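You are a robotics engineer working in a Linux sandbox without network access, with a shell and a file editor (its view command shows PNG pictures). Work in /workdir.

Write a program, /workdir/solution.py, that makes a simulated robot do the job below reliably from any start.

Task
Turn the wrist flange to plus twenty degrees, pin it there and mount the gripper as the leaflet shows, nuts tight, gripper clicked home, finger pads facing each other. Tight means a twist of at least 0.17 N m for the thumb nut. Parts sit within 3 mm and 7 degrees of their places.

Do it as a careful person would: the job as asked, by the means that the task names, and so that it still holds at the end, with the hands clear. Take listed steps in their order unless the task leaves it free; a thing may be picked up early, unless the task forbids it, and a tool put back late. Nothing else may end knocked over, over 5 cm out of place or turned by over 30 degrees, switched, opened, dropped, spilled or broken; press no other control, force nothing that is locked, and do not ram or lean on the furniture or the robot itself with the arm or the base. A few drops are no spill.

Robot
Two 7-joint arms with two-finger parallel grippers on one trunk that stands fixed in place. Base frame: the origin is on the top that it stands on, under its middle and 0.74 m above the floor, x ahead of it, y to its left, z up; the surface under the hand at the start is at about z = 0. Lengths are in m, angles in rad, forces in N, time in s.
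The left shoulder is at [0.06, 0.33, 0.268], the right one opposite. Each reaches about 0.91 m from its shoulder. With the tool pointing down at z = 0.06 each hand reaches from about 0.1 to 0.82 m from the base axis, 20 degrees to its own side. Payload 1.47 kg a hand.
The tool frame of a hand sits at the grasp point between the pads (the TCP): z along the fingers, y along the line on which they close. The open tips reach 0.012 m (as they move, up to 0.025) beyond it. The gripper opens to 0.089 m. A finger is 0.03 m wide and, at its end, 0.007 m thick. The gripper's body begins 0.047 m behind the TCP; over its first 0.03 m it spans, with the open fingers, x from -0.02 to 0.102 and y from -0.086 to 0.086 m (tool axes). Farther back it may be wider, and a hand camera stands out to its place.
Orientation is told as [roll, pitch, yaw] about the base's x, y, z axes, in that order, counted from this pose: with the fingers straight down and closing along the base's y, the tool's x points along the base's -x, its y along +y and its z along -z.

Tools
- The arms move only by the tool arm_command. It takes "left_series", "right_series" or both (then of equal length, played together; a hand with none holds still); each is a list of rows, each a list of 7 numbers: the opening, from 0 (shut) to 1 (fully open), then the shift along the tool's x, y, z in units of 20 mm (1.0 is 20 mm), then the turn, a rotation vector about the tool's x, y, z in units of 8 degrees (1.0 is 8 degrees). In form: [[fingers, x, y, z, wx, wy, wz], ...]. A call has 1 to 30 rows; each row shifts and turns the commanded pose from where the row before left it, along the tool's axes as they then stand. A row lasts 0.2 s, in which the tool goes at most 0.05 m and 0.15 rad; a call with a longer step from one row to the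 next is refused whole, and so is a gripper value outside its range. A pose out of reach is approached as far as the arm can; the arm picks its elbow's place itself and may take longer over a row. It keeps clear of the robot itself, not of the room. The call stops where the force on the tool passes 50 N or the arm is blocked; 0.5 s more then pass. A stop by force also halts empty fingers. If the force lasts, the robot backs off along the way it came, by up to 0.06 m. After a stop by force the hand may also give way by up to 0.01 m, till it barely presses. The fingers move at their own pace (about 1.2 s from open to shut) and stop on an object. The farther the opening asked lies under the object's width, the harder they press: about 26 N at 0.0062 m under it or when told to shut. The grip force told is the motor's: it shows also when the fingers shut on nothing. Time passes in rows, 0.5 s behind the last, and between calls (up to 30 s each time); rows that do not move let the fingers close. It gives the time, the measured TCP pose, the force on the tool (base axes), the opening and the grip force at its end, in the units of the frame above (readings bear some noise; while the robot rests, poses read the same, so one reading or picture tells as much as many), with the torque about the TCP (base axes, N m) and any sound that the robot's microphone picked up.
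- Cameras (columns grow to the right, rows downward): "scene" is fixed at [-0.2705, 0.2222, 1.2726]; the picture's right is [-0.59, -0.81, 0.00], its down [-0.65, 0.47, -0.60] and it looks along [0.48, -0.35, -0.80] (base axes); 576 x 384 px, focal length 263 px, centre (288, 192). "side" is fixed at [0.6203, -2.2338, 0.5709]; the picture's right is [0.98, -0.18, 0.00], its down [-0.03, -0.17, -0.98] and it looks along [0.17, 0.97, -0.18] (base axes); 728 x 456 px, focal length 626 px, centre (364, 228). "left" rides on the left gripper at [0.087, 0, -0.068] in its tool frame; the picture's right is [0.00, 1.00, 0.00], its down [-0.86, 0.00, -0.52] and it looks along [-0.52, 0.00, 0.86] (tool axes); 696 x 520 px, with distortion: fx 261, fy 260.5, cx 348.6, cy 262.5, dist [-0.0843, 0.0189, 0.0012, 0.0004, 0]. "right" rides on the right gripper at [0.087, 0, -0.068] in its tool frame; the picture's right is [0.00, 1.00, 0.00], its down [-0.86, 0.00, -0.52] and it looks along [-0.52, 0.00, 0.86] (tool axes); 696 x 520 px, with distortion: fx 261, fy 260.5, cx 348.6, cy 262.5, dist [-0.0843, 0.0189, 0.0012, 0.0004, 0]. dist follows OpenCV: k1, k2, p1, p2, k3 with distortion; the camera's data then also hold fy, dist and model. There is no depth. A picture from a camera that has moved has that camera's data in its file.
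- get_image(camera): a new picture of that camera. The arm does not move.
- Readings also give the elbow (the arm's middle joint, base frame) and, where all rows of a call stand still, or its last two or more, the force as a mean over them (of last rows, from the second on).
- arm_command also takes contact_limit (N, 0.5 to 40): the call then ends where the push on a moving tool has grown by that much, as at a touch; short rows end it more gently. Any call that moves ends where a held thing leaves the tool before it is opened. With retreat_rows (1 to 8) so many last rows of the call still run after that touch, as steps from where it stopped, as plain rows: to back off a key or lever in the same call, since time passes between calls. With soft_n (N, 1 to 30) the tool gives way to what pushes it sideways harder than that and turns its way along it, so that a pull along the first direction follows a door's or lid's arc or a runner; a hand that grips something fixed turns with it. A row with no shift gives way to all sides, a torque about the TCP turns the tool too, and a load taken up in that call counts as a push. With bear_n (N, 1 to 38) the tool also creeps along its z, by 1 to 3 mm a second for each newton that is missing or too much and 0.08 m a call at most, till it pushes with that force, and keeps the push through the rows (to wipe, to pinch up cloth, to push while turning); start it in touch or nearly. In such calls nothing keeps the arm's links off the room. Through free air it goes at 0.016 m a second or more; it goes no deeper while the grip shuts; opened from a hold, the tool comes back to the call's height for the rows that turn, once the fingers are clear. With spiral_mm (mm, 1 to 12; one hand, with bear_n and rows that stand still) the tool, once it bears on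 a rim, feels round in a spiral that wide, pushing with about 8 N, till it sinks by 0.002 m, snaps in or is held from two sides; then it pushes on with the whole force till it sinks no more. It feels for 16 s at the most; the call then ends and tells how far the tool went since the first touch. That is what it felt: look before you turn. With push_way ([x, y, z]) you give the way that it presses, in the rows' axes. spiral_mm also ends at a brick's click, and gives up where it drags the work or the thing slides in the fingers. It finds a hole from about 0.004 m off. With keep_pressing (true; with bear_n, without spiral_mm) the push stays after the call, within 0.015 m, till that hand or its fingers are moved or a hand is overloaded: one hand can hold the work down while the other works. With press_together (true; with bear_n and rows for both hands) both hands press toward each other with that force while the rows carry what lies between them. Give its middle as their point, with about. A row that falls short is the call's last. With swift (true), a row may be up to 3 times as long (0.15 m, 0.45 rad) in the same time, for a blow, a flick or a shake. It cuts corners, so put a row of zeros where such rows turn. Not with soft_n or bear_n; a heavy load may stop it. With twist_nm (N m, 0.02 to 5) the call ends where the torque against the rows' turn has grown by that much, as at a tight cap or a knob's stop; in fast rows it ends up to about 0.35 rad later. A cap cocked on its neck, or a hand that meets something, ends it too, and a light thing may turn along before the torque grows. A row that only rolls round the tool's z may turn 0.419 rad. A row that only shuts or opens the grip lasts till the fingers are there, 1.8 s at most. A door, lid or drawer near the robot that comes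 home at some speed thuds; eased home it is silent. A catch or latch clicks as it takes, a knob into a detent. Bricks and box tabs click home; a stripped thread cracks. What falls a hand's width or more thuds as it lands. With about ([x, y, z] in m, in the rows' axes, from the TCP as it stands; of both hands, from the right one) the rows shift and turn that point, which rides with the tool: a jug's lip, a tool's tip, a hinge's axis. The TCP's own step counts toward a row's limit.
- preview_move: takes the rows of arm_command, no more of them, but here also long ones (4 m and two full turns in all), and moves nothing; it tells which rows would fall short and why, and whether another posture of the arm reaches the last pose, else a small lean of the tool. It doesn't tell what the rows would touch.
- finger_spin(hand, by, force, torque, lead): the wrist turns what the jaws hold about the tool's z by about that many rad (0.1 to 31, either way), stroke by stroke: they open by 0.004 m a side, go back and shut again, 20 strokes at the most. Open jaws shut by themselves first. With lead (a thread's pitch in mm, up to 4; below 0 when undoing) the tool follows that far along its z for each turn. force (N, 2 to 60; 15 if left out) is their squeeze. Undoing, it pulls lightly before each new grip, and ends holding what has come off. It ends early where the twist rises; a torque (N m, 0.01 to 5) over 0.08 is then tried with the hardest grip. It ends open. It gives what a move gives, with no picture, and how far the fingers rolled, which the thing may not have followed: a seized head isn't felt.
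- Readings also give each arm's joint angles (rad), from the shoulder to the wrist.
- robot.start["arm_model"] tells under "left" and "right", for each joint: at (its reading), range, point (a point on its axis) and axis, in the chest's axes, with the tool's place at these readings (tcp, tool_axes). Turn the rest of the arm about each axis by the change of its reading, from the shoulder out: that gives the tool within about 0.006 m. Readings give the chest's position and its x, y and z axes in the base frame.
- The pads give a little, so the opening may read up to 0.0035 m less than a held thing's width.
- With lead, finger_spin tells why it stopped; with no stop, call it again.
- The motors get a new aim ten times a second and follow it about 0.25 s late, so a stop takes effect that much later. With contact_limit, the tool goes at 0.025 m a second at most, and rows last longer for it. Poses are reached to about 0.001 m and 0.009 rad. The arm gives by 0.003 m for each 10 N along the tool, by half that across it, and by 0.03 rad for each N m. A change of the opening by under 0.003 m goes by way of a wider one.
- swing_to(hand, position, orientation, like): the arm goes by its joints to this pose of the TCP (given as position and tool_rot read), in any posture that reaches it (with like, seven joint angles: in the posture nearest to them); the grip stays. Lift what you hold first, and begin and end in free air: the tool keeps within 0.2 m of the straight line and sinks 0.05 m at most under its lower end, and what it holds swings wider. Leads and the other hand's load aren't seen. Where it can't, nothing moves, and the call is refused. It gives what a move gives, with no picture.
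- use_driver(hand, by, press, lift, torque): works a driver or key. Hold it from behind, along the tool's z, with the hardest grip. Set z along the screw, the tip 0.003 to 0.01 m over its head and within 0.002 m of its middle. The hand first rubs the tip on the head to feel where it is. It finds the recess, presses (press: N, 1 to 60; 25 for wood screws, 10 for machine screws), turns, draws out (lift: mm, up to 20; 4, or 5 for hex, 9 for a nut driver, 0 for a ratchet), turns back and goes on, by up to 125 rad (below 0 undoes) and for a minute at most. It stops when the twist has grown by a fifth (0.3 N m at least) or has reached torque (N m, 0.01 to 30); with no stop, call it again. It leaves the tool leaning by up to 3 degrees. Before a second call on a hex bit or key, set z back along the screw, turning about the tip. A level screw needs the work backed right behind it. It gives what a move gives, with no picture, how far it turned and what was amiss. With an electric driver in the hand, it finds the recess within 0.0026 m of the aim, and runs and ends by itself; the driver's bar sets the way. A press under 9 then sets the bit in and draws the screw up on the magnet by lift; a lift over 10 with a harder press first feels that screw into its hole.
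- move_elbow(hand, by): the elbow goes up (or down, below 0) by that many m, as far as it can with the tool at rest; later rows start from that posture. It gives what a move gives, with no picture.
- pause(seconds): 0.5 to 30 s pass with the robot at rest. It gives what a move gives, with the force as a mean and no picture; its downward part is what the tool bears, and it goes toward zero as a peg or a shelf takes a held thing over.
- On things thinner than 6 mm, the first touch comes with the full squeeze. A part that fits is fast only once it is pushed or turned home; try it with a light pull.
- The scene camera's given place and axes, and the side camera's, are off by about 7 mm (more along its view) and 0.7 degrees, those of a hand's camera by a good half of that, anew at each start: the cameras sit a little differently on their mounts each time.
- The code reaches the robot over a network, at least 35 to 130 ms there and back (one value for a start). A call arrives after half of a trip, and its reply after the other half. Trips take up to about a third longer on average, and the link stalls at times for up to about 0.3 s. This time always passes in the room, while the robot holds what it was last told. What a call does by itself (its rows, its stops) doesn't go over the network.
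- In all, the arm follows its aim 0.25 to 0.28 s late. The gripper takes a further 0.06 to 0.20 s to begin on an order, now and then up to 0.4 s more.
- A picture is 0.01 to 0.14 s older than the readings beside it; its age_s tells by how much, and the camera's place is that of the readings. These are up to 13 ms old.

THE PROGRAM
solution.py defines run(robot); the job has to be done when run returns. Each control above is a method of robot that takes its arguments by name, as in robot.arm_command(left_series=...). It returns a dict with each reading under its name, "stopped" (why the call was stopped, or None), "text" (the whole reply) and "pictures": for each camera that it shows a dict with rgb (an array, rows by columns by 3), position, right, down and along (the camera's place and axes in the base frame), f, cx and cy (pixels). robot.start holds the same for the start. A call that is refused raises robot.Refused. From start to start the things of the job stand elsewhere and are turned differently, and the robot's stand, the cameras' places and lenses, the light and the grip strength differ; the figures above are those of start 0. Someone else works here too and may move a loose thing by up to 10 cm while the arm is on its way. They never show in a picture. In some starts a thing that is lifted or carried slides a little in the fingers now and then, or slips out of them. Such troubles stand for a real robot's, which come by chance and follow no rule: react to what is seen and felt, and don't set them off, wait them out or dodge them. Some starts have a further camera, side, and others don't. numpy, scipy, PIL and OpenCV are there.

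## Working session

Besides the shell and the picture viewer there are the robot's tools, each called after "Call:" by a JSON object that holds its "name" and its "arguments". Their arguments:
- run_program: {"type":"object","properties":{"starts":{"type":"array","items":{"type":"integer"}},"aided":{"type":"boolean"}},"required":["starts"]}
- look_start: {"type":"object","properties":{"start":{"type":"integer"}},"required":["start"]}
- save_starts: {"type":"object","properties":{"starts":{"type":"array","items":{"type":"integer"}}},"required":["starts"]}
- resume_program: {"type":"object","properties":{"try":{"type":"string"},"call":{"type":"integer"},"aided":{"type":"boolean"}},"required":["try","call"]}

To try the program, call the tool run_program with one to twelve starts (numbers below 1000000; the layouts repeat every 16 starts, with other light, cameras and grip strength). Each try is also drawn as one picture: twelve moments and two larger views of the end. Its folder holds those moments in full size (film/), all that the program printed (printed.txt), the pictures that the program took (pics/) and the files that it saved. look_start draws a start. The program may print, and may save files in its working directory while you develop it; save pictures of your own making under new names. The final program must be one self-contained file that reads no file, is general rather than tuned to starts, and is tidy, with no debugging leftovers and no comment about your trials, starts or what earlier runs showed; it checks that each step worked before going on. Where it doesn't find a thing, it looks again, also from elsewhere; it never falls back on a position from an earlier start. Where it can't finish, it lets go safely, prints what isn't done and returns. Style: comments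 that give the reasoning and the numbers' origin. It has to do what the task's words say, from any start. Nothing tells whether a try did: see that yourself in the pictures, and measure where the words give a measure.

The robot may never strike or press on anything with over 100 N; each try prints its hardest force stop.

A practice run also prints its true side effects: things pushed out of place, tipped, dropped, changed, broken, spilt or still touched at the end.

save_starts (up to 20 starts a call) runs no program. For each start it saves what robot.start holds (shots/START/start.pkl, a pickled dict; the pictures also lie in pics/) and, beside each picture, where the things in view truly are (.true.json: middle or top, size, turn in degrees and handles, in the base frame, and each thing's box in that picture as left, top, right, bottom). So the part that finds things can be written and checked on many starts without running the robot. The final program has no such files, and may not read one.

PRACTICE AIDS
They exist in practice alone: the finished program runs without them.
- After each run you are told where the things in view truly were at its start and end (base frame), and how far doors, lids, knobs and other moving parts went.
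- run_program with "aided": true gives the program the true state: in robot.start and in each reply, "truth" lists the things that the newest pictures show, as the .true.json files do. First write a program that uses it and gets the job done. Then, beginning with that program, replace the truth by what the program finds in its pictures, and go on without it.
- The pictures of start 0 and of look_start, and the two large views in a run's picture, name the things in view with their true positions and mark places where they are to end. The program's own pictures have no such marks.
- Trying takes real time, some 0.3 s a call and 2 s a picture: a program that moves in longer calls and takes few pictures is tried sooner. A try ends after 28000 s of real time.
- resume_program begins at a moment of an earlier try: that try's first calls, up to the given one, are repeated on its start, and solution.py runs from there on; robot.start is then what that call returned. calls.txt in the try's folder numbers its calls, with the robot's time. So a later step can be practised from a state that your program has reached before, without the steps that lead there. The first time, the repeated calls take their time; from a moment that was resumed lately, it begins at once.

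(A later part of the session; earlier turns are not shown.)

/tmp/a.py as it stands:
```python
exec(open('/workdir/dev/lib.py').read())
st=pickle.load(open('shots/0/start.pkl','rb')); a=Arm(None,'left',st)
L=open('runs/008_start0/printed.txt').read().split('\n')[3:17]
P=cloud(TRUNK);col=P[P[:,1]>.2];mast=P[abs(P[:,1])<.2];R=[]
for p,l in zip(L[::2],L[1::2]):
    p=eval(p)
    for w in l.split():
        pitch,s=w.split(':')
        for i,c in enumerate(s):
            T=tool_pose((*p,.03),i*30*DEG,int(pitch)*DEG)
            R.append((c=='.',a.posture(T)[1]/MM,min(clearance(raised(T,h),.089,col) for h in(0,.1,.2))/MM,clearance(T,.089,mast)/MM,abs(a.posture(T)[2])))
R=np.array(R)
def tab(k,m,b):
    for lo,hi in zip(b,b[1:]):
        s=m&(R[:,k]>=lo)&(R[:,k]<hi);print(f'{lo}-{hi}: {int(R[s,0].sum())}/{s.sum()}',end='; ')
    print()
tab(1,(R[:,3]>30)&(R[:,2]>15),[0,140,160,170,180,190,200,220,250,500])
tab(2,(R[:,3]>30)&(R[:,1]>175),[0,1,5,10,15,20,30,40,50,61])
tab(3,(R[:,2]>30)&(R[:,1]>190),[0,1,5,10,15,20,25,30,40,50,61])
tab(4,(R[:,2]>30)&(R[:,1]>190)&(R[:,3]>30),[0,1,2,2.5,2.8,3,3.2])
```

```bash
cd /workdir && grep -E "leant|blocked" runs/037*/log.txt | grep -v SETBACK | grep -v 1615 | cut -c1-250; for s in 1600 1602 1603 1605 1606 1607 1609 1611; do echo == $s; grep -E "plan dowel|gap dowel|inspect dowel|went since" runs/037_start$s/log.txt | awk '/lean [0-9.]+ 90/{p=1} p{print} /inspect dowel/{p=0}' | uniq | sed 's/arm_command the//; s/  */ /g; s/| stopped in row . (.* hand)//; s/; the comm.*//' | cut -c1-150; done
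```

```text
runs/037_start1607/log.txt:[120 241s v34]    > arm_command stopped in row 6 (right hand): the arm was blocked (arm near the robot's body); the commanded pose is now the measured one
== 1600
[149 336s v41] plan dowel 4 left 8.72 twist 0.41 1.57 lean 0.08 90.0 open 20.0 2.46 True (0, 0)
[162 362s v43] gap dowel [ 0.23 -0.76 17.13] [0.1 0. 0.2] [] true [ 0. -1.2 17.2] y0 t179 held [-0.2 -0.4 0.1] y0 t179
[163 365s v43] gap dowel [ 0.63 -0.16 8.73] [-0.9 -0.1 0. ] [] true [ 1. -0.2 9.1] y0 t180 held [ 0.4 -0.1 0.5] y0 t180
[164 368s v43] > left tool went since the first touch: [0.0003, 0.0009, -0.0095] : it sank and bears again, or is held from two sides
[171 382s v45] inspect dowel [-0.17 -0.2 0.5 ] 0.0 0.85 true [0. 0.8 0.1] y0 t180
== 1602
[128 264s v36] plan dowel 4 left 9.3 twist -1.82 1.21 lean 0.08 90.0 open 20.0 2.46 True (0, 0)
[130 272s v36] plan dowel 3 left 9.33 twist 1.32 -1.93 lean 0.08 90.0 open 20.0 2.46 True (0, 0)
[144 296s v38] gap dowel [ 0.57 0.48 16.86] [-0.4 -0.3 -0.1] [] true [ 0.6 0.2 17.2] y0 t1 held [ 0.1 -0.3 0.2] y0 t1
[145 298s v38] gap dowel [-0.33 0.28 9.36] [0.2 0.3 0.6] [] true [-0.4 0.2 9.1] y0 t1 held [-0. -0.1 -0.2] y0 t1
[146 301s v38] > left tool went since the first touch: [0.0001, 0.0007, -0.0088] : it sank and bears again, or is held from two sides
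[153 315s v40] inspect dowel [-0.32 0.13 -0.98] -0.0 0.8 true [-0.4 0.2 0.1] y0 t0
== 1603
[172 385s v49] plan dowel 4 left 8.51 twist -1.51 1.37 lean 0.08 90.0 open 20.0 2.46 True (0, 0)
[187 417s v51] gap dowel [ 0.87 0.03 15.97] [0.3 0.8 0.4] [] true [ 1.1 0.1 18.2] y0 t0 held [0.3 0.1 2.1] y0 t0
[188 420s v51] gap dowel [0.47 0.43 7.07] [0.2 0.6 0.7] [] true [0.1 0.1 8.1] y0 t0 held [-0.3 -0.3 1. ] y0 t0
[189 422s v51] gap dowel [-0.43 -0.37 -3.53] [0.1 1.2 1.7] [] true [0.1 1.1 0.1] y0 t1 held [0.7 1.7 3.3] y0 t1
[196 436s v53] inspect dowel [-0.43 0.07 -0.01] -0.0 0.76 true [0.1 1.1 0.1] y0 t0
== 1605
[226 473s v66] plan dowel 4 left 8.72 twist -1.1 -1.94 lean 0.08 90.0 open 20.0 2.46 True (0, 0)
[239 504s v68] gap dowel [-0.44 -0.58 17.41] [-0.5 -0.8 -0.4] [] true [-0.6 -1.1 17.2] y0 t180 held [-0.1 -0.5 -0.3] y0 t180
[240 507s v68] gap dowel [ 0.56 -0.58 0.71] [ 0.2 -0.8 0.4] [] true [ 0.4 -0.1 0.1] y0 t180 held [-0.1 0.5 -0.6] y0 t180
[247 521s v70] inspect dowel [0.24 0.01 0.47] 0.0 0.85 true [ 0.4 -0.1 0.1] y0 t180
== 1606
[150 321s v41] plan dowel 4 left 8.54 twist -1.42 1.04 lean 0.08 90.0 open 20.0 2.46 True (0, 0)
[164 350s v43] gap dowel [-0.58 0.13 16.55] [ 0.7 -0.2 0.4] [] true [-0.8 -0.4 16.2] y0 t0 held [-0.2 -0.4 -0.5] y0 t0
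[165 353s v43] gap dowel [ 0.32 -0.07 8.15] [ 1. 0.1 -0.1] [] true [ 0.2 -0.4 8.1] y0 t0 held [-0.2 -0.2 -0.1] y0 t0
[166 371s v43] > left tool went since the first touch: [0.0027, -0.0011, -0.0024]
[166 371s v43] gap dowel [ 2.82 -0.57 -2.35] [-4. 6.5 7.9] [] true [ 1.2 -0.4 0.1] y0 t2 held [ 0.4 -0.1 1.7] y0 t2
[175 386s v45] inspect dowel [-0.33 0.01 0.22] 0.0 0.8 true [ 0.2 -0.4 0.1] y0 t0
== 1607
[186 364s v51] plan dowel 8 left 8.62 twist -1.44 -1.5 lean 0.08 90.0 open 20.0 2.46 True (0, 0)
[201 396s v53] gap dowel [-0.18 0.29 17.26] [-0.2 0.9 0.3] [] true [-0.4 -0.3 17.2] y0 t180 held [-0.3 -0.5 -0.1] y0 t180
[202 399s v53] gap dowel [ 0.52 -0.51 9.16] [-0.1 0.1 1.2] [] true [ 0.6 -0.3 9.1] y0 t180 held [-0. 0.3 -0. ] y0 t180
[203 402s v53] > left tool went since the first touch: [-0.0004, 0.0002, -0.0105] : it sank and bears again, or is held from two sides
[210 416s v55] inspect dowel [ 0.35 -0.29 1.02] 0.0 0.8 true [-0.4 0.7 0.1] y0 t180
== 1609
[149 316s v41] plan dowel 4 left 8.54 twist -1.52 1.33 lean 0.08 90.0 open 20.0 2.46 True (0, 0)
[163 346s v43] gap dowel [-0.26 -0.53 17.69] [ 0.5 -0.3 -0.2] [] true [ 0.2 -0.1 18.2] y0 t179 held [0.7 0.3 0.5] y0 t179
[164 348s v43] gap dowel [-1.66 1.77 10.09] [1. 0.2 0. ] [] true [-1.8 1.9 10.1] y0 t179 held [0.1 0.1 0.1] y0 t179
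[165 353s v43] > left tool went since the first touch: [0.0023, -0.0022, -0.012] : it sank and bears again, or is held from two sides
[172 366s v45] inspect dowel [-0.13 0.04 -0.39] 0.0 0.83 true [ 0.2 -0.1 0.1] y0 t180
== 1611
[149 347s v41] plan dowel 6 right 9.12 twist -0.99 -1.35 lean 0.08 90.0 open 20.0 2.46 True (0, 0)
[162 378s v43] gap dowel [-0.73 -0.34 20.03] [-0.8 -2.6 14.7] [] true [-0.1 -0.6 20.2] y0 t0 held [ 0.5 -0.3 0.2] y0 t0
[163 379s v43] gap dowel [-0.83 -0.24 20.03] [-0.9 -0.5 1.3] [] true [-1.1 -0.6 20.2] y0 t0 held [-0.4 -0.4 0.1] y0 t0
[164 385s v43] > right tool went since the first touch: [-0.0056, -0.0009, -0.0124] : it sank and bears again, or is held from two sides
[170 399s v45] inspect dowel [ 1.17 -2.05 0.37] 0.0 0.59 true [-6.1 -0.6 10.1] y0 t0
```

View /workdir/runs/037_start1615/film.png

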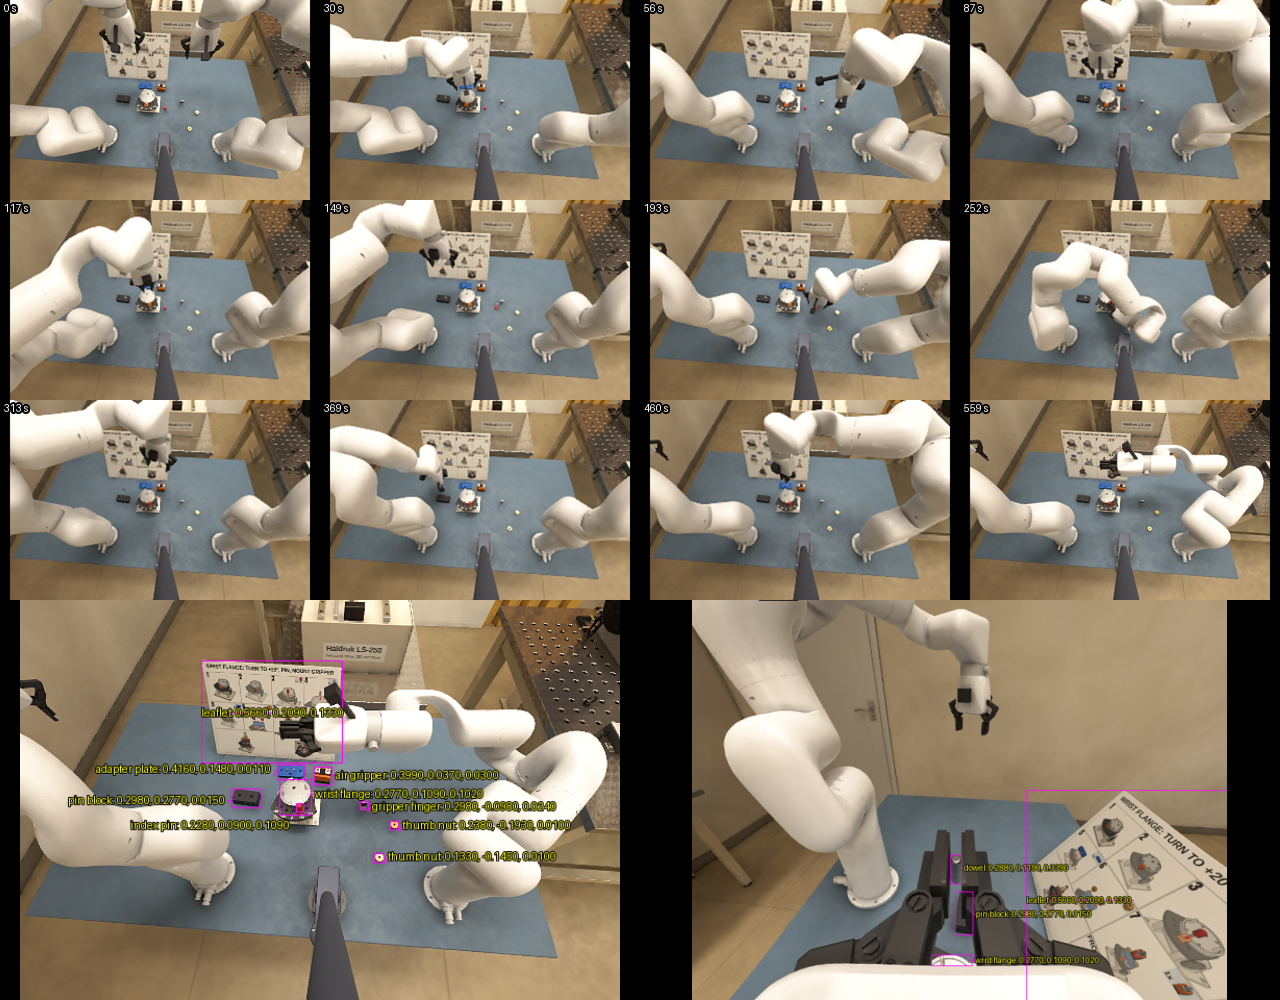

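```bash
cd /workdir; ls; wc -l src/*; cat mk.sh; cat /tmp/ed.py
```

```text
dev
mk.sh
pics
runs
shots
solution.py
src
src_v1
start0
v
    19 src/00_head.py
   212 src/10_geometry.py
   250 src/20_models.py
   168 src/30_view.py
   229 src/40_find.py
   210 src/50_arm.py
   319 src/60_bench.py
   343 src/70_plan.py
   368 src/80_job.py
     5 src/90_run.py
  2123 total
#!/bin/bash
cd /workdir
if [ $# = 0 ]; then cat src/*.py | grep -v '^\s*log(' > solution.py
else cat src/*.py $(for a in "$@"; do echo dev/$a.py; done) > solution.py; fi
python3 -c "import runpy;runpy.run_path('solution.py')" && date
def sub(f,a,b):
    f='/workdir/src/'+[n for n in __import__('os').listdir('/workdir/src') if f in n][0]
    s=open(f).read(); assert s.count(a)==1,(f,a,s.count(a)); open(f,'w').write(s.replace(a,b))
def cut(f,a,z,b):
    f='/workdir/src/'+[n for n in __import__('os').listdir('/workdir/src') if f in n][0]
    s=open(f).read(); assert s.count(a)==1,(f,a,s.count(a)); i=s.index(a); j=s.index(z,i+1) if z else len(s); open(f,'w').write(s[:i]+b+s[j:])
```

```bash
cd /workdir; cat src/00_head.py src/10_geometry.py src/20_models.py
```

```text
"""Turn the wrist flange to +20 degrees, pin it there and mount the air gripper on it.

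The steps follow the leaflet: flange, index pin, dowel, adapter plate, two thumb nuts, gripper,
two fingers with their pads inward.

Seeing    Only the hand cameras are used, since the fixed ones show a part as a few pixels. Each
          thing has a model of its shape and colours, which is searched for in several pictures
          and then fitted to their edges. The cameras sit a few millimetres off their stated
          places, more than the parts' play, so they are first calibrated on the flange's stand.
Gripping  For each part, the grips of both arms are ranked by how much room they leave, where the
          part lies and where it has to go. The best one that the robot's preview confirms is used.
Checking  A part is looked at just before it is gripped, felt into its seat, and measured there in
          new pictures. After a setback, such as a part that was moved or has slipped out, the hand
          is cleared, the part is looked for anew and the step is repeated.

Lengths are in m and angles in rad unless a number is multiplied by MM or DEG, or a comment says
otherwise. Poses are 4 x 4 matrices in the base frame.
"""

import functools
import itertools
import math
import operator
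import re
from dataclasses import dataclass

import cv2
import numpy as np
from scipy import ndimage
from scipy.spatial.transform import Rotation

MM = 1e-3
DEG = math.pi / 180
first = operator.itemgetter(0)


# --------------------------------------------------------------------------------------------
# Poses and shapes
# --------------------------------------------------------------------------------------------

def pose(x=0.0, y=0.0, z=0.0, yaw=0.0):
    c, s = math.cos(yaw), math.sin(yaw)
    return np.array([[c, -s, 0, x], [s, c, 0, y], [0, 0, 1, z], [0, 0, 0, 1.0]])


def motion(shift=(0, 0, 0), turn=(0, 0, 0)):
    """The pose made of a shift and a rotation vector."""
    T = np.eye(4)
    T[:3, :3] = cv2.Rodrigues(np.array(turn, float))[0]
    T[:3, 3] = shift
    return T


def inverse(T):
    out = np.eye(4)
    out[:3, :3] = T[:3, :3].T
    out[:3, 3] = -T[:3, :3].T @ T[:3, 3]
    return out


def apply(T, points):
    return np.asarray(points, float) @ T[:3, :3].T + T[:3, 3]


def raised(T, height):
    return pose(z=height) @ T


def about(point, T):
    """The motion T, made about that point instead of the origin."""
    return pose(*point) @ T @ pose(*-point)


def yaw_of(T):
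    return math.atan2(T[1, 0] - T[0, 1], T[0, 0] + T[1, 1])


def turn_between(A, B):
    """The rotation vector, in A's axes, that turns A into B."""
    return Rotation.from_matrix(A[:3, :3].T @ B[:3, :3]).as_rotvec()


def separation(A, B):
    """How far two poses are apart, a turn counting by what it moves a point 10 cm away."""
    return norm(A[:3, 3] - B[:3, 3]) + 0.1 * norm((A - B)[:3, :3].ravel()) / math.sqrt(2)


def wrap(angle, period=2 * math.pi):
    return (angle + period / 2) % period - period / 2


def norm(v):
    return np.sqrt(np.einsum("...i,...i", v, v))


def unit(v):
    return v / np.maximum(norm(v), 1e-12)[..., None]


def ramp(value, low, high):
    """A soft threshold: 0 at low, 1 at high."""
    return np.clip((value - low) / (high - low), 0, 1)


def circle(radius, z, x=0.0, y=0.0):
    """A level ring of corners, anticlockwise; given in mm, returned in m."""
    a = np.linspace(0, 2 * math.pi, int(np.clip(radius * 3, 16, 72)), endpoint=False)
    return np.c_[x + radius * np.cos(a), y + radius * np.sin(a), np.full(len(a), z)] * MM


def oblong(half_x, half_y, z, x=0.0, y=0.0, corner=0.0):
    """A level rectangle, anticlockwise, its corners rounded on request; mm in, m out."""
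    ring = []
    for quarter, (sx, sy) in enumerate([(1, 1), (-1, 1), (-1, -1), (1, -1)]):
        for a in (quarter + np.linspace(0, 1, 6 if corner else 1)) * math.pi / 2:
            ring.append([x + sx * (half_x - corner) + corner * math.cos(a),
                         y + sy * (half_y - corner) + corner * math.sin(a), z])
    return np.array(ring) * MM


OUTLINE, STEP, DARK_LINE, BRIGHT_LINE = range(4)    # what an edge of a shape looks like


class Shape:
    """Convex solids with lines drawn on them, kept as sample points on edges and faces."""

    def __init__(self, spacing=1.5):
        self.spacing = spacing * MM         # of the points on edges; those on faces lie twice as far apart
        self.solids = []                    # face normals, face offsets, middle and radius of each
        self.corners = np.zeros((0, 3))
        self.edges = np.zeros((0, 13))      # point, direction, both faces' normals, look
        self.skin = np.zeros((0, 6))        # point, normal
        self.paint = np.zeros(0, str)       # the colour at each point of the skin

    def line(self, a, b, left=(0, 0, 1), right=(0, 0, 1), look=STEP):
        count = max(1, round(norm(b - a) / self.spacing))
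        points = a + np.outer((np.arange(count) + 0.5) / count, b - a)
        rest = np.tile(np.r_[unit(b - a), left, right, look], (count, 1))
        self.edges = np.r_[self.edges, np.c_[points, rest]]
        return self

    def mark(self, ring, look=STEP):
        """A closed line on a level face: the rim of a hole, or a print."""
        for a, b in zip(ring, np.roll(ring, -1, 0)):
            self.line(a, b, look=look)
        return self

    def bore(self, radius, z0, z1, x=0.0, y=0.0):
        """The two rims of a hole that goes right through."""
        ring = circle(radius, z0, x, y)
        for a, b in zip(ring, np.roll(ring, -1, 0)):
            self.line(a, b, (0, 0, -1), (0, 0, -1))
        return self.mark(circle(radius, z1, x, y))

    def solid(self, lower, upper, colour, lines=True):
        """The solid between two rings. Of a round one's upright edges only the outline shows."""
        next_lower, next_upper = np.roll(lower, -1, 0), np.roll(upper, -1, 0)
        sides = unit(np.cross(next_lower - lower, upper - lower))
        up = np.array([0, 0, 1.0])
        corners = np.r_[lower, upper]
        self.solids.append((np.r_[sides, [up, -up]], np.r_[(sides * lower).sum(1), upper[0, 2], -lower[0, 2]],
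                            corners.mean(0), norm(corners - corners.mean(0)).max()))
        self.corners = np.r_[self.corners, corners]
        skin = []
        for i, side in enumerate(sides):
            if lines:
                self.line(lower[i], next_lower[i], side, -up)
                self.line(upper[i], next_upper[i], side, up)
                sharp = side @ sides[i - 1] < math.cos(32 * DEG)
                self.line(lower[i], upper[i], side, sides[i - 1], STEP if sharp else OUTLINE)
            for u in self._fractions(next_lower[i] - lower[i]):
                a, b = lower[i] + u * (next_lower[i] - lower[i]), upper[i] + u * (next_upper[i] - upper[i])
                skin += [np.r_[a + v * (b - a), side] for v in self._fractions(b - a)]
        for ring, normal in ((upper, up), (lower, -up)):
            low, size = ring.min(0), np.ptp(ring, axis=0)
            grid = [low + size * (u, v, 0) for u in self._fractions(size[:1]) for v in self._fractions(size[1:2])]
            skin += [np.r_[p, normal] for p in grid if (sides @ p < (sides * lower).sum(1)).all()]
        self.skin = np.r_[self.skin, skin]
        self.paint = np.r_[self.paint, [colour] * len(skin)]
        return self

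    def box(self, half_x, half_y, z0, z1, colour, x=0.0, y=0.0, corner=0.0, lines=True):
        return self.solid(oblong(half_x, half_y, z0, x, y, corner),
                          oblong(half_x, half_y, z1, x, y, corner), colour, lines)

    def rod(self, radius, z0, z1, colour, x=0.0, y=0.0, lines=True):
        return self.solid(circle(radius, z0, x, y), circle(radius, z1, x, y), colour, lines)

    def _fractions(self, span):
        count = max(1, round(norm(span) / (2 * self.spacing)))
        return (np.arange(count) + 0.5) / count

    def contains(self, points, margin=0.0):
        return np.any([(points @ normals.T < offsets + margin).all(-1) for normals, offsets, *_ in self.solids], 0)

    def mismatch(self, A, B):
        """How far the shape at pose A lies off itself at pose B; turns that look the same do not count."""
        return norm(apply(A, self.corners)[:, None] - apply(B, self.corners)).min(1).max()

    def hides(self, points, eye, margin=0.0):
        """Which points the solids, grown by the margin, hide from the eye (shape's own axes)."""
        hidden = np.zeros(len(points), bool)
        rays = unit(points - eye)
        start = points - 0.3 * MM * rays                    # off the face that a point lies on
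        for normals, offsets, middle, radius in self.solids:
            close = norm(middle - eye) ** 2 - (rays @ (middle - eye)) ** 2 < (radius + 2 * margin) ** 2
            if close.any():
                # The line of sight cuts a convex solid if it is inside all its faces at once.
                near = start[close] @ normals.T - (offsets + margin - 0.02 * MM)
                far = normals @ eye - (offsets + margin - 0.02 * MM)
                with np.errstate(divide="ignore", invalid="ignore"):
                    crossing = near / (near - far)
                enter = np.where(near > 0, np.where(far > 0, 2, crossing), 0).max(1)
                leave = np.where((near <= 0) & (far > 0), crossing, 1).min(1)
                hidden[close] |= enter < leave
        return hidden

    def edges_seen_from(self, eye):
        e = self.edges
        left = ((eye - e[:, :3]) * e[:, 6:9]).sum(1) > 0
        right = ((eye - e[:, :3]) * e[:, 9:12]).sum(1) > 0
        e = e[np.where(e[:, 12] == OUTLINE, left != right, left | right)]
        e = e[~self.hides(e[:, :3], eye)]
        return e[:, :3], e[:, 3:6], e[:, 12]

    def skin_seen_from(self, eye):
        facing = (unit(eye - self.skin[:, :3]) * self.skin[:, 3:]).sum(1)
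        keep = facing > 0.15
        keep[keep] = ~self.hides(self.skin[keep, :3], eye)
        return self.skin[keep, :3], self.paint[keep], facing[keep]


# --------------------------------------------------------------------------------------------
# The things of the job. All measures are in mm, taken from close pictures of the things; each
# shape stands on z = 0.
# --------------------------------------------------------------------------------------------

def dial_ring(z):
    """The dial's outline: a sector of radius 82 over +-54 degrees, closed round the hub."""
    outer, inner = np.linspace(126, 234, 13) * DEG, np.linspace(-76, 76, 13) * DEG
    x = np.r_[82 * np.cos(outer), 44 * np.cos(inner)]
    y = np.r_[82 * np.sin(outer), 44 * np.sin(inner)]
    return np.c_[x, y, np.full(len(x), z)] * MM


def stand_shape():
    """What stays put of the flange's stand. The dial's zero lies toward -x."""
    shape = Shape(2.5).box(58, 72, 0, 8, "steel").box(38, 52, 8, 85, "steel", lines=False)
    shape.solid(dial_ring(85), dial_ring(95), "black", lines=False)
    for a, b in zip(dial_ring(95)[:12], dial_ring(95)[1:13]):
        shape.line(a, b)
    for angle in range(-45, 50, 5):
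        x, y = -math.cos(angle * DEG), -math.sin(angle * DEG)
        for radius in (66.5, 67.5):
            ends = np.array([[r * x, r * y, 95] for r in (radius, radius + 1)]) * MM
            shape.line(*ends, look=BRIGHT_LINE)
        if angle % 20 == 0:
            shape.mark(circle(3.8, 95, 56 * x, 56 * y))
    return shape


def flange_shape():
    """The disc that turns, with its studs, the dowel's hole and the orange tab toward -x."""
    shape = Shape(2).rod(44, 95, 110, "steel", lines=False).mark(circle(44, 110))
    shape.mark(circle(39, 110), DARK_LINE).mark(circle(5, 110, 14))
    shape.box(11.25, 9, 96, 109.5, "orange", x=-53.25).mark(circle(3.4, 109.5, -56))
    return shape.rod(2.5, 110, 134, "steel", y=33).rod(2.5, 110, 134, "steel", y=-33)


def plate_shape():
    shape = Shape().box(45, 24, 0, 12, "blue", corner=11).bore(4.35, 0, 12, y=14)
    for side in (1, -1):
        shape.bore(3.45, 0, 12, x=side * 33).rod(2.3, 12, 21, "shiny", x=side * 11)
    return shape


def nut_shape():
    return Shape(1).rod(8, 0, 7, "brass").rod(12.1, 7, 19, "brass").bore(2.8, 0, 19)


def block_shape():
    return Shape(2).box(40, 20, 0, 30, "black").mark(circle(4, 30, 20)).mark(circle(4, 30, -20))


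def gripper_shape():
    shape = Shape(2).box(19, 27, 0, 12, "black").box(19, 27, 12, 40, "orange").box(12, 27, 40, 43.5, "black")
    for side in (1, -1):
        shape.box(10, 8, 43.5, 50, "shiny", y=side * 17).box(4, 3, 50, 59.5, "shiny", y=side * 17)
    return shape


def finger_shape():
    """A wedge with its black pad toward +y."""
    bend = 18.5
    shape = Shape(1.2).box(9, 8, 0, bend, "steel").solid(oblong(9, 8, bend), oblong(9, 3, 48.5, y=5), "steel")
    _, y, z = shape.edges[:, :3].T / MM
    shape.edges = shape.edges[(abs(z - bend) > 0.1) | (y < -7.9)]       # only its back has an edge there
    return shape.box(7.75, 1, 29, 46.5, "black", y=9)


def trunk_shape():
    """The robot's camera mast (foot, overhanging plate, pole), and its two columns with their
    cables, in the base frame."""
    shape = Shape(4).rod(48, 0, 85, "robot").box(86, 26, 85, 110, "robot", x=-15)
    shape.solid(circle(18, 110, -8), circle(18, 600, -115), "robot")
    for side in (1, -1):
        shape.rod(64, 0, 330, "robot", 60, side * 330).box(50, 45, 0, 60, "robot", -30, side * 350)
    return shape


STAND, FLANGE, TRUNK = stand_shape(), flange_shape(), trunk_shape()
# The stand with the space under the dial filled in: a hand clear of this can also leave upward.
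STAND_HULL = Shape(2.5).box(58, 72, 0, 8, "steel").box(38, 52, 8, 85, "steel")
STAND_HULL.solid(dial_ring(0), dial_ring(95), "black")
# The leaflet's easel; the middle of its lower front edge is the origin, its face leans toward +x.
EASEL = Shape(6).solid(oblong(97, 210, 0, x=97), oblong(2, 210, 265, x=151), "paper")


@dataclass(frozen=True)
class Hold:
    """Two opposite faces of a part that the pads can press on (mm, in the part's axes)."""
    yaw: float          # at zero the fingers close along y
    width: float
    floor: float        # the tips stay above this height, clear of what the part sits in
    top: float
    reach: float = 0    # of the faces, to either side of the middle; zero if they are round
    true: bool = True   # whether the part sits square enough between them to be mounted
    ends: bool = False  # the two end faces of a round part; floor and top then count from its axis

    @property
    def face(self):
        """Points midway between the two faces, about 1 mm apart, in the axes of the frames below."""
        x, z = np.meshgrid(np.arange(-self.reach, self.reach + 1), np.arange(self.floor, self.top + 0.1))
        return np.c_[x.ravel(), 0 * x.ravel(), z.ravel()] * MM

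    def frames(self, round_steps):
        """The frames, in the part's axes, along whose y the fingers may close."""
        if self.ends:
            return [motion((0, 0, self.width / 2 * MM), (side * 90 * DEG, 0, 0)) for side in (1, -1)]
        count = 2 if self.reach else round_steps
        return [pose(yaw=self.yaw + 2 * math.pi * i / count) for i in range(count)]


def end_hold(length, radius):
    return Hold(0, length, -radius, radius, radius, true=False, ends=True)


@dataclass(frozen=True, eq=False)
class Kind:
    """A sort of thing: how it looks, how it can be held, how it goes in and how it can lie."""
    name: str
    shape: Shape
    symmetry: int           # in how many turns about z it looks the same; 0 if it is round
    key: tuple              # the colour that gives it away, and a point (mm) within that colour
    holds: tuple = ()
    entry: float = 0.0      # how far above its seat it first meets its mate
    thread: float = 0.0     # how far above its seat it rests before it is screwed down
    falls: tuple = ()       # the other ways in which it can lie, as turns about x and y in degrees
    reversible: bool = False
    topple: float = 105 * DEG   # tipped by this much from upside down, it does not fall back

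    @property
    def key_point(self):
        return np.array(self.key[1:]) * MM

    @property
    def middle(self):
        return (self.shape.corners.min(0) + self.shape.corners.max(0)) / 2

    @property
    def rests(self):
        """Its poses at rest on z = 0, the upright one first."""
        turned = [motion(turn=np.array([x, y, 0]) * DEG) for x, y in self.falls]
        return [np.eye(4)] + [raised(T, -apply(T, self.shape.corners)[:, 2].min()) for T in turned]

    def yaw_spread(self, T):
        """How far a fit may turn it about the vertical; a round thing on its end shows no turn."""
        return 10 * DEG if self.symmetry or abs(T[2, 2]) < 0.999 else 1e-5

    @property
    def turns(self):
        """The turns about z after which it looks the same; of a round one, every 15 degrees."""
        count = self.symmetry or 24
        return [pose(yaw=2 * math.pi * i / count) for i in range(count)]

    @property
    def flips(self):
        """As it is and, if either end may go in first, end over end."""
        return [about(self.middle, motion(turn=(0, math.pi * i, 0))) for i in range(1 + self.reversible)]


PIN = Kind("index pin", Shape(1).rod(2.8, 0, 24, "shiny").rod(8, 24, 46.7, "red"), 0, ("red", 0, 0, 35),
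           holds=(Hold(0, 16.4, 30, 46), end_hold(46.7, 2)), entry=24.5 * MM, falls=((0, 90),))
DOWEL = Kind("dowel", Shape(0.8).rod(4, 0, 21.7, "shiny"), 0, ("shiny", 0, 0, 11),
             holds=(Hold(0, 8, 13, 21), end_hold(21.7, 3)), entry=11 * MM, falls=((0, 90),), reversible=True)
PLATE = Kind("adapter plate", plate_shape(), 1, ("blue", 0, 0, 9),
             holds=(Hold(0, 48, 2, 12, 34), Hold(90 * DEG, 26.6, 13.5, 21, 1, true=False)),     # its sides, its pins
             entry=24 * MM, falls=((157.5, 0), (-157.5, 0), (0, 90), (0, -90)))
NUT = Kind("thumb nut", nut_shape(), 0, ("brass", 0, 0, 15),
           holds=(Hold(0, 24.5, 9, 19), end_hold(19, 6)), entry=12 * MM, thread=6 * MM,
           falls=((0, 180), (0, 90), (0, 60)), topple=75 * DEG)
GRIPPER = Kind("air gripper", gripper_shape(), 2, ("orange", 0, 0, 28),
               holds=(Hold(0, 54, 17, 40, 19), Hold(90 * DEG, 38, 23, 40, 27)), entry=19 * MM,
               falls=((0, 90), (90, 0)))
FINGER = Kind("gripper finger", finger_shape(), 1, ("steel", 0, 0, 13),
              holds=(Hold(90 * DEG, 18, 12, 44, 6), Hold(0, 17, 2, 26, 9, true=False)), entry=10 * MM,
              falls=((0, 90), (0, -90), (-86, 0), (108.4, 0)))
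BLOCK = Kind("pin block", block_shape(), 2, ("black", 0, 0, 20))
DISC = Kind("wrist flange", FLANGE, 1, ("orange", -53, 0, 105))

TARGET_ANGLE = 20 * DEG
DIAL = np.arange(-45, 46, 2.5) * DEG        # angles over the dial's range, two for each of its strokes
# Where each part ends, in the turned flange's axes, in the leaflet's order and as it draws them.
SEATS = {
    PIN: [pose(-56 * MM, 0, 85 * MM)],
    DOWEL: [pose(14 * MM, 0, 99 * MM)],
    PLATE: [pose(0, 0, 109.2 * MM, -90 * DEG)],                                   # its third hole on the dowel
    NUT: [pose(0, side * 33 * MM, 121.2 * MM) for side in (1, -1)],
    GRIPPER: [pose(0, 0, 121.2 * MM, 90 * DEG)],                                  # across, between the nuts
    FINGER: [pose(side * 17 * MM, 0, 171.2 * MM, side * 90 * DEG) for side in (1, -1)],   # pads inward
}


def finger_tip(opening):
    """How far the tips reach beyond the TCP. Each finger swings on a 55 mm link, which gives
    the stated 12 mm when open and 25 mm when nearly shut."""
    return math.sqrt(0.055 ** 2 - (opening / 2 - 0.009) ** 2) - 0.030


def hand_outline(opening):
    """What a hand hides from its own camera (tool axes): body, pads, their ribs, knuckles."""
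    tip, half = finger_tip(opening) / MM, opening / 2 / MM
    shape = Shape(20).box(37, 60, -140, -78, "robot", lines=False)
    for side in (1, -1):
        shape.box(15, 3.5, tip - 42, tip - 1.5, "robot", y=side * (half + 3.5), lines=False)
        shape.box(7.5, 4, tip - 60, tip - 12, "robot", y=side * (half + 10), lines=False)
        shape.box(16, 22, -90, tip - 40, "robot", y=side * (half + 23), lines=False)
    return shape


@functools.cache
def hand_boxes(opening):
    """Boxes round the hand (tool axes), as rows of low and high x, |y| and z. They were measured
    in pictures that one hand took of the other."""
    tip, half = finger_tip(opening) / MM, opening / 2 / MM
    swing = 31 * DEG + math.asin((half - 9) / 55)
    knuckle_y, knuckle_z = 35 + 55 * math.sin(swing), -91 + 55 * math.cos(swing)
    return MM * np.array([
        [-15, 15, half, half + 7, tip - 42, tip],                       # pads
        [-8, 8, half + 7, half + 14, tip - 45, tip - 8],                # their ribs
        [-14, 14, half, half + 19, -76, tip - 39],                      # inner links
        [-7, 7, half + 4, (half + 18 + knuckle_y) / 2, -76, tip - 46],  # outer links
        [-7, 7, 25, knuckle_y, -90, knuckle_z + 12],                    # knuckles
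        [-21, 28, 0, 40, -80, -47], [-16, 22, 0, 52, -80, -47],         # palm
        [-38, 38, 0, 30, -200, -80], [-28, 28, 0, 53, -200, -80],       # body
        [-56, -33, 0, 18, -120, -77],                                   # its plug
        [30, 90, 0, 7, -130, -85], [71, 109, 0, 15, -98, -61],          # the camera and its boom
        [-50, 50, 0, 50, -300, -200]])                                  # wrist


def clearance(tool, opening, points):
    """The least distance from a hand at that pose to any of the points, up to 5 cm."""
    x, y, z = apply(inverse(tool), points).T
    near = (abs(x - 0.025) < 0.135) & (abs(y) < 0.14) & (z < 0.075)
    boxes, squares = hand_boxes(opening).astype(np.float32), 0
    for axis, at in enumerate(np.float32([x[near], abs(y[near]), z[near]])):
        squares += (at - np.clip(at, boxes[:, 2 * axis, None], boxes[:, 2 * axis + 1, None])) ** 2
    return math.sqrt(squares.min(initial=0.05 ** 2))


def lowest(tool, boxes):
    """The height of the lowest corner of those boxes of the hand."""
    x, y, z, height = tool[2]
    return height + ((x * boxes[:, :2]).min(1) - abs(y) * boxes[:, 3] + (z * boxes[:, 4:]).min(1)).min()


@functools.cache
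def cloud(shape):
    """Points all over a shape, thinned out to one in each small cube; those on edges come first."""
    points = np.r_[shape.edges[shape.edges[:, 12] != OUTLINE, :3], shape.skin[:, :3]]
    return points[np.unique(np.round(points / max(3 * MM, 1.5 * shape.spacing)), axis=0, return_index=True)[1]]
```

```bash
cd /workdir; cat src/50_arm.py
```

```text
# --------------------------------------------------------------------------------------------
# One arm
# --------------------------------------------------------------------------------------------

FULL_OPENING = 0.089
DOWN = np.diag([-1.0, 1.0, -1.0, 1.0])      # the tool with the fingers straight down, yaw 0
WRIST = (0, 0, -0.25)                       # the wrist joint in the tool's axes, from the arm model
SHOULDERS = {"left": np.array([0.06, 0.33]), "right": np.array([0.06, -0.33])}
TRAVEL_HEIGHT = 0.30                        # a held part then passes over the finished work (0.22 m)


class Setback(Exception):
    """A step did not work out this time."""


def tool_pose(position, yaw):
    """The tool pointing straight down."""
    return pose(*position, yaw) @ DOWN


def aloft(T, height=TRAVEL_HEIGHT):
    return raised(T, max(0.0, height - T[2, 3]))


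def steps(path, stride, turn):
    """The poses along a path of waypoints, at most that far and that angle apart."""
    poses = path[:1]
    for here, goal in itertools.pairwise(path):
        shift, rotation = goal[:3, 3] - here[:3, 3], turn_between(here, goal)
        count = max(1, math.ceil(norm(shift) / stride), math.ceil(norm(rotation) / turn))
        poses += [motion(shift * share) @ here @ motion(turn=rotation * share)
                  for share in np.arange(1, count + 1) / count]
    return poses


class Arm:
    """Moves one arm along waypoints in the base frame, and keeps its newest readings."""

    def __init__(self, robot, side, heard):
        self.robot, self.side, self.state = robot, side, robot.start
        self.sign = 1 if side == "left" else -1
        self.shoulder = SHOULDERS[side]
        self.mount = Mount()
        self.heard = heard                  # all sounds so far, a list that both arms add to
        self.load = None                    # the plan by which it holds a part
        self.way_back = []                  # waypoints to pass before it may rise, while it is under something
        self.aim = self.tool                # the commanded pose, which the rows build on
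        self.fingers = min(1.0, self.opening / FULL_OPENING)

    @property
    def tool(self):
        turn = Rotation.from_euler("xyz", self.state[f"{self.side}_tool_rot"]).as_rotvec()
        return motion(self.state[f"{self.side}_position"], turn) @ DOWN

    @property
    def opening(self):
        return self.state[f"{self.side}_gripper_width"]

    @property
    def force(self):
        return np.array(self.state[f"{self.side}_force"])

    @property
    def joints(self):
        return np.array(self.state[f"{self.side}_joint angles"])

    def look(self):
        picture = self.robot.get_image(camera=self.side)["pictures"][self.side]
        return View(picture, self.mount, self.tool, self.opening)

    def posture(self, T):
        """The wrist's bearing and distance from the shoulder, and the hand's twist. The twist is
        about the last joint's angle: zero with the camera outermost, at its stop near a half turn."""
        out = apply(T, WRIST)[:2] - self.shoulder
        bearing = math.atan2(out[1], out[0])
        return np.array([bearing, norm(out), wrap(yaw_of(T @ DOWN) + math.pi - bearing)])

    def over(self, position, twist):
        """The tool pointing down at that position, with that twist."""
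        return tool_pose(position, self.posture(tool_pose(position, 0))[0] + math.pi + twist)

    def arc(self, start, end):
        """Waypoints that lead the wrist round the shoulder, and the twist not across its stop."""
        before, after = self.posture(start), self.posture(end)
        leans = [turn_between(tool_pose((0, 0, 0), yaw_of(T @ DOWN)), T) for T in (start, end)]
        count = math.ceil(max(*abs(after - before)[[0, 2]] / (0.5, 1.5), norm(leans[1] - leans[0]) / 0.6) + 1e-9)
        path = []
        for share in np.arange(1, count) / count:
            bearing, distance, twist = before + share * (after - before)
            T = tool_pose((0, 0, start[2, 3] + share * (end[2, 3] - start[2, 3])), twist + bearing - math.pi)
            T = T @ motion(turn=leans[0] + share * (leans[1] - leans[0]))
            T[:2, 3] = self.shoulder + apply(pose(yaw=bearing), (distance, 0, 0))[:2] - apply(T, WRIST)[:2]
            path.append(T)
        return path + [end]

    def route(self, start, end):
        """Straight up, across over everything, straight down."""
        return [aloft(start), *self.arc(aloft(start), aloft(end)), end]

    def series(self, poses):
        """The rows that lead through the poses, in arm_command's units of 20 mm and 8 degrees."""
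        rows = [[self.fingers, *((inverse(A) @ B)[:3, 3] / 0.02).tolist(), *(turn_between(A, B) / (8 * DEG)).tolist()]
                for A, B in itertools.pairwise(poses)]
        return {f"{self.side}_series": rows}

    def reaches(self, path):
        """Whether the robot's preview finds all of the path in reach."""
        try:
            reply = self.robot.preview_move(**self.series(steps([self.aim, *path], 4.0, 4.0)))
        except self.robot.Refused:
            log("preview refused")
            return False
        log("preview", reply["text"][:160])
        return "fall short" not in reply["text"]

    def call(self, control, **arguments):
        self.state = control(**arguments)
        self.heard += re.findall(r"\w+", " ".join(re.findall(r"heard: (.*)", self.state["text"])))
        return self.state

    def follow(self, path, stride=0.04, turn=0.14, **options):
        """Run through the waypoints. False if the arm was stopped or fell short. The rows stay
        under the robot's limits of 0.05 m and 0.15 rad a row and 30 rows a call."""
        poses = steps([self.aim, *path], stride, turn)
        for begin in range(0, len(poses) - 1, 30):
            piece = poses[begin:begin + 31]
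            reply = self.call(self.robot.arm_command, **self.series(piece), **options)
            if reply["stopped"] or "out of reach" in reply["text"]:
                # After a touch the aim stays on the path, as far along as the tool got.
                tool = self.tool
                got = min(steps(piece, stride / 20, turn / 20), key=lambda T: separation(T, tool))
                self.aim = got if separation(got, tool) < 4 * MM else tool
                return False
            self.aim = piece[-1]
        return True

    def move(self, path, **options):
        if not self.follow(path, **options):
            raise Setback(f"the {self.side} arm did not get through ({self.state['stopped'] or 'out of reach'})")

    def travel(self, target):
        self.move(self.route(self.aim, target))

    def approach(self, target):
        """Go to a pose close by, making good on the way most of the 1 mm that the arm is off its
        aim. Not all of it, since the readings bear some noise."""
        off_aim = (inverse(self.aim) @ self.tool)[:3, 3], turn_between(self.aim, self.tool)
        self.aim = self.aim @ motion(0.7 * off_aim[0], 0.7 * off_aim[1])
        self.move([target], stride=0.01)

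    def push(self, depth, force, stride=1.5 * MM):
        """Go down (or up, below zero) by that much at most. True if that force was met on the way."""
        return not self.follow([raised(self.aim, -depth)], stride=stride, contact_limit=force)

    def feel_in(self, force):
        """Let the robot feel for the hole under the held part and push it in. True if it went in."""
        down = (-self.aim[2, :3]).tolist()
        reply = self.call(self.robot.arm_command, **self.series([self.aim] * 4),
                          bear_n=force, spiral_mm=4, push_way=down)
        self.aim = motion((self.tool - self.aim)[:3, 3]) @ self.aim
        return "it sank" in reply["text"]

    def relax(self):
        """Take the strain out of the arm, which gives 0.3 mm a newton along the tool, half that across."""
        for _ in range(2):
            if norm(self.force) > 4:
                self.follow([self.aim @ motion(self.force @ self.aim[:3, :3] * (0.15, 0.15, 0.3) * MM)])

    def set_opening(self, width):
        self.fingers = float(np.clip(width / FULL_OPENING, 0, 1))
        self.follow([self.aim])

    def rise(self):
        """Go straight up to the travel height. Where the robot's own body bars that, edge upward
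        toward the open space ahead of the shoulder."""
        self.follow(self.way_back, stride=0.015)
        self.way_back = []
        for aside in (0, 0.02, 0.04, 0.06):
            if self.aim[2, 3] > TRAVEL_HEIGHT - MM or self.follow([aloft(self.aim)]):
                return
            outward = unit(self.shoulder + (0.35, 0) - self.aim[:2, 3])
            self.follow([pose(*aside * outward, 0.02) @ self.aim], stride=0.005, contact_limit=5)

    def unwind(self):
        """Rise and turn the hand away from its stop, where its pose does not tell which way it is wound."""
        self.rise()
        self.move([self.aim @ motion(turn=(0, 0, 0.2 * self.sign * self.joints[-1]))])

    def straighten(self):
        """Rise, and untwist the upper arm if it has wound up: its first and third joints can turn
        against each other with the tool at rest, till one of them is at its stop."""
        self.rise()
        if abs(self.joints[2]) > 1.2:
            self.follow([aloft(self.aim, TRAVEL_HEIGHT + 0.06)])      # a swing may sink by 0.05 m
            bearing, _, twist = self.posture(self.aim)
            like = [-self.sign * bearing, -0.3, 0, 2.1, 0, 1.3, self.sign * twist]     # in one plane, elbow up
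            log("straighten", self.side, self.joints)
            self.call(self.robot.swing_to, hand=self.side, position=self.aim[:3, 3].tolist(),
                      orientation=Rotation.from_matrix((self.aim @ DOWN)[:3, :3]).as_euler("xyz").tolist(),
                      like=[float(angle) for angle in like])
            log("straightened", self.joints, (self.tool - self.aim)[:3, 3] / MM)

    def park(self):
        """Go out to its own side, where the arm leaves the other one the whole table."""
        rest = self.over(apply(pose(*self.shoulder, TRAVEL_HEIGHT, self.sign * 58 * DEG), (0.44, 0, 0)), 0)
        if separation(self.aim, rest) > 0.07:
            self.straighten()
            self.travel(rest)
```

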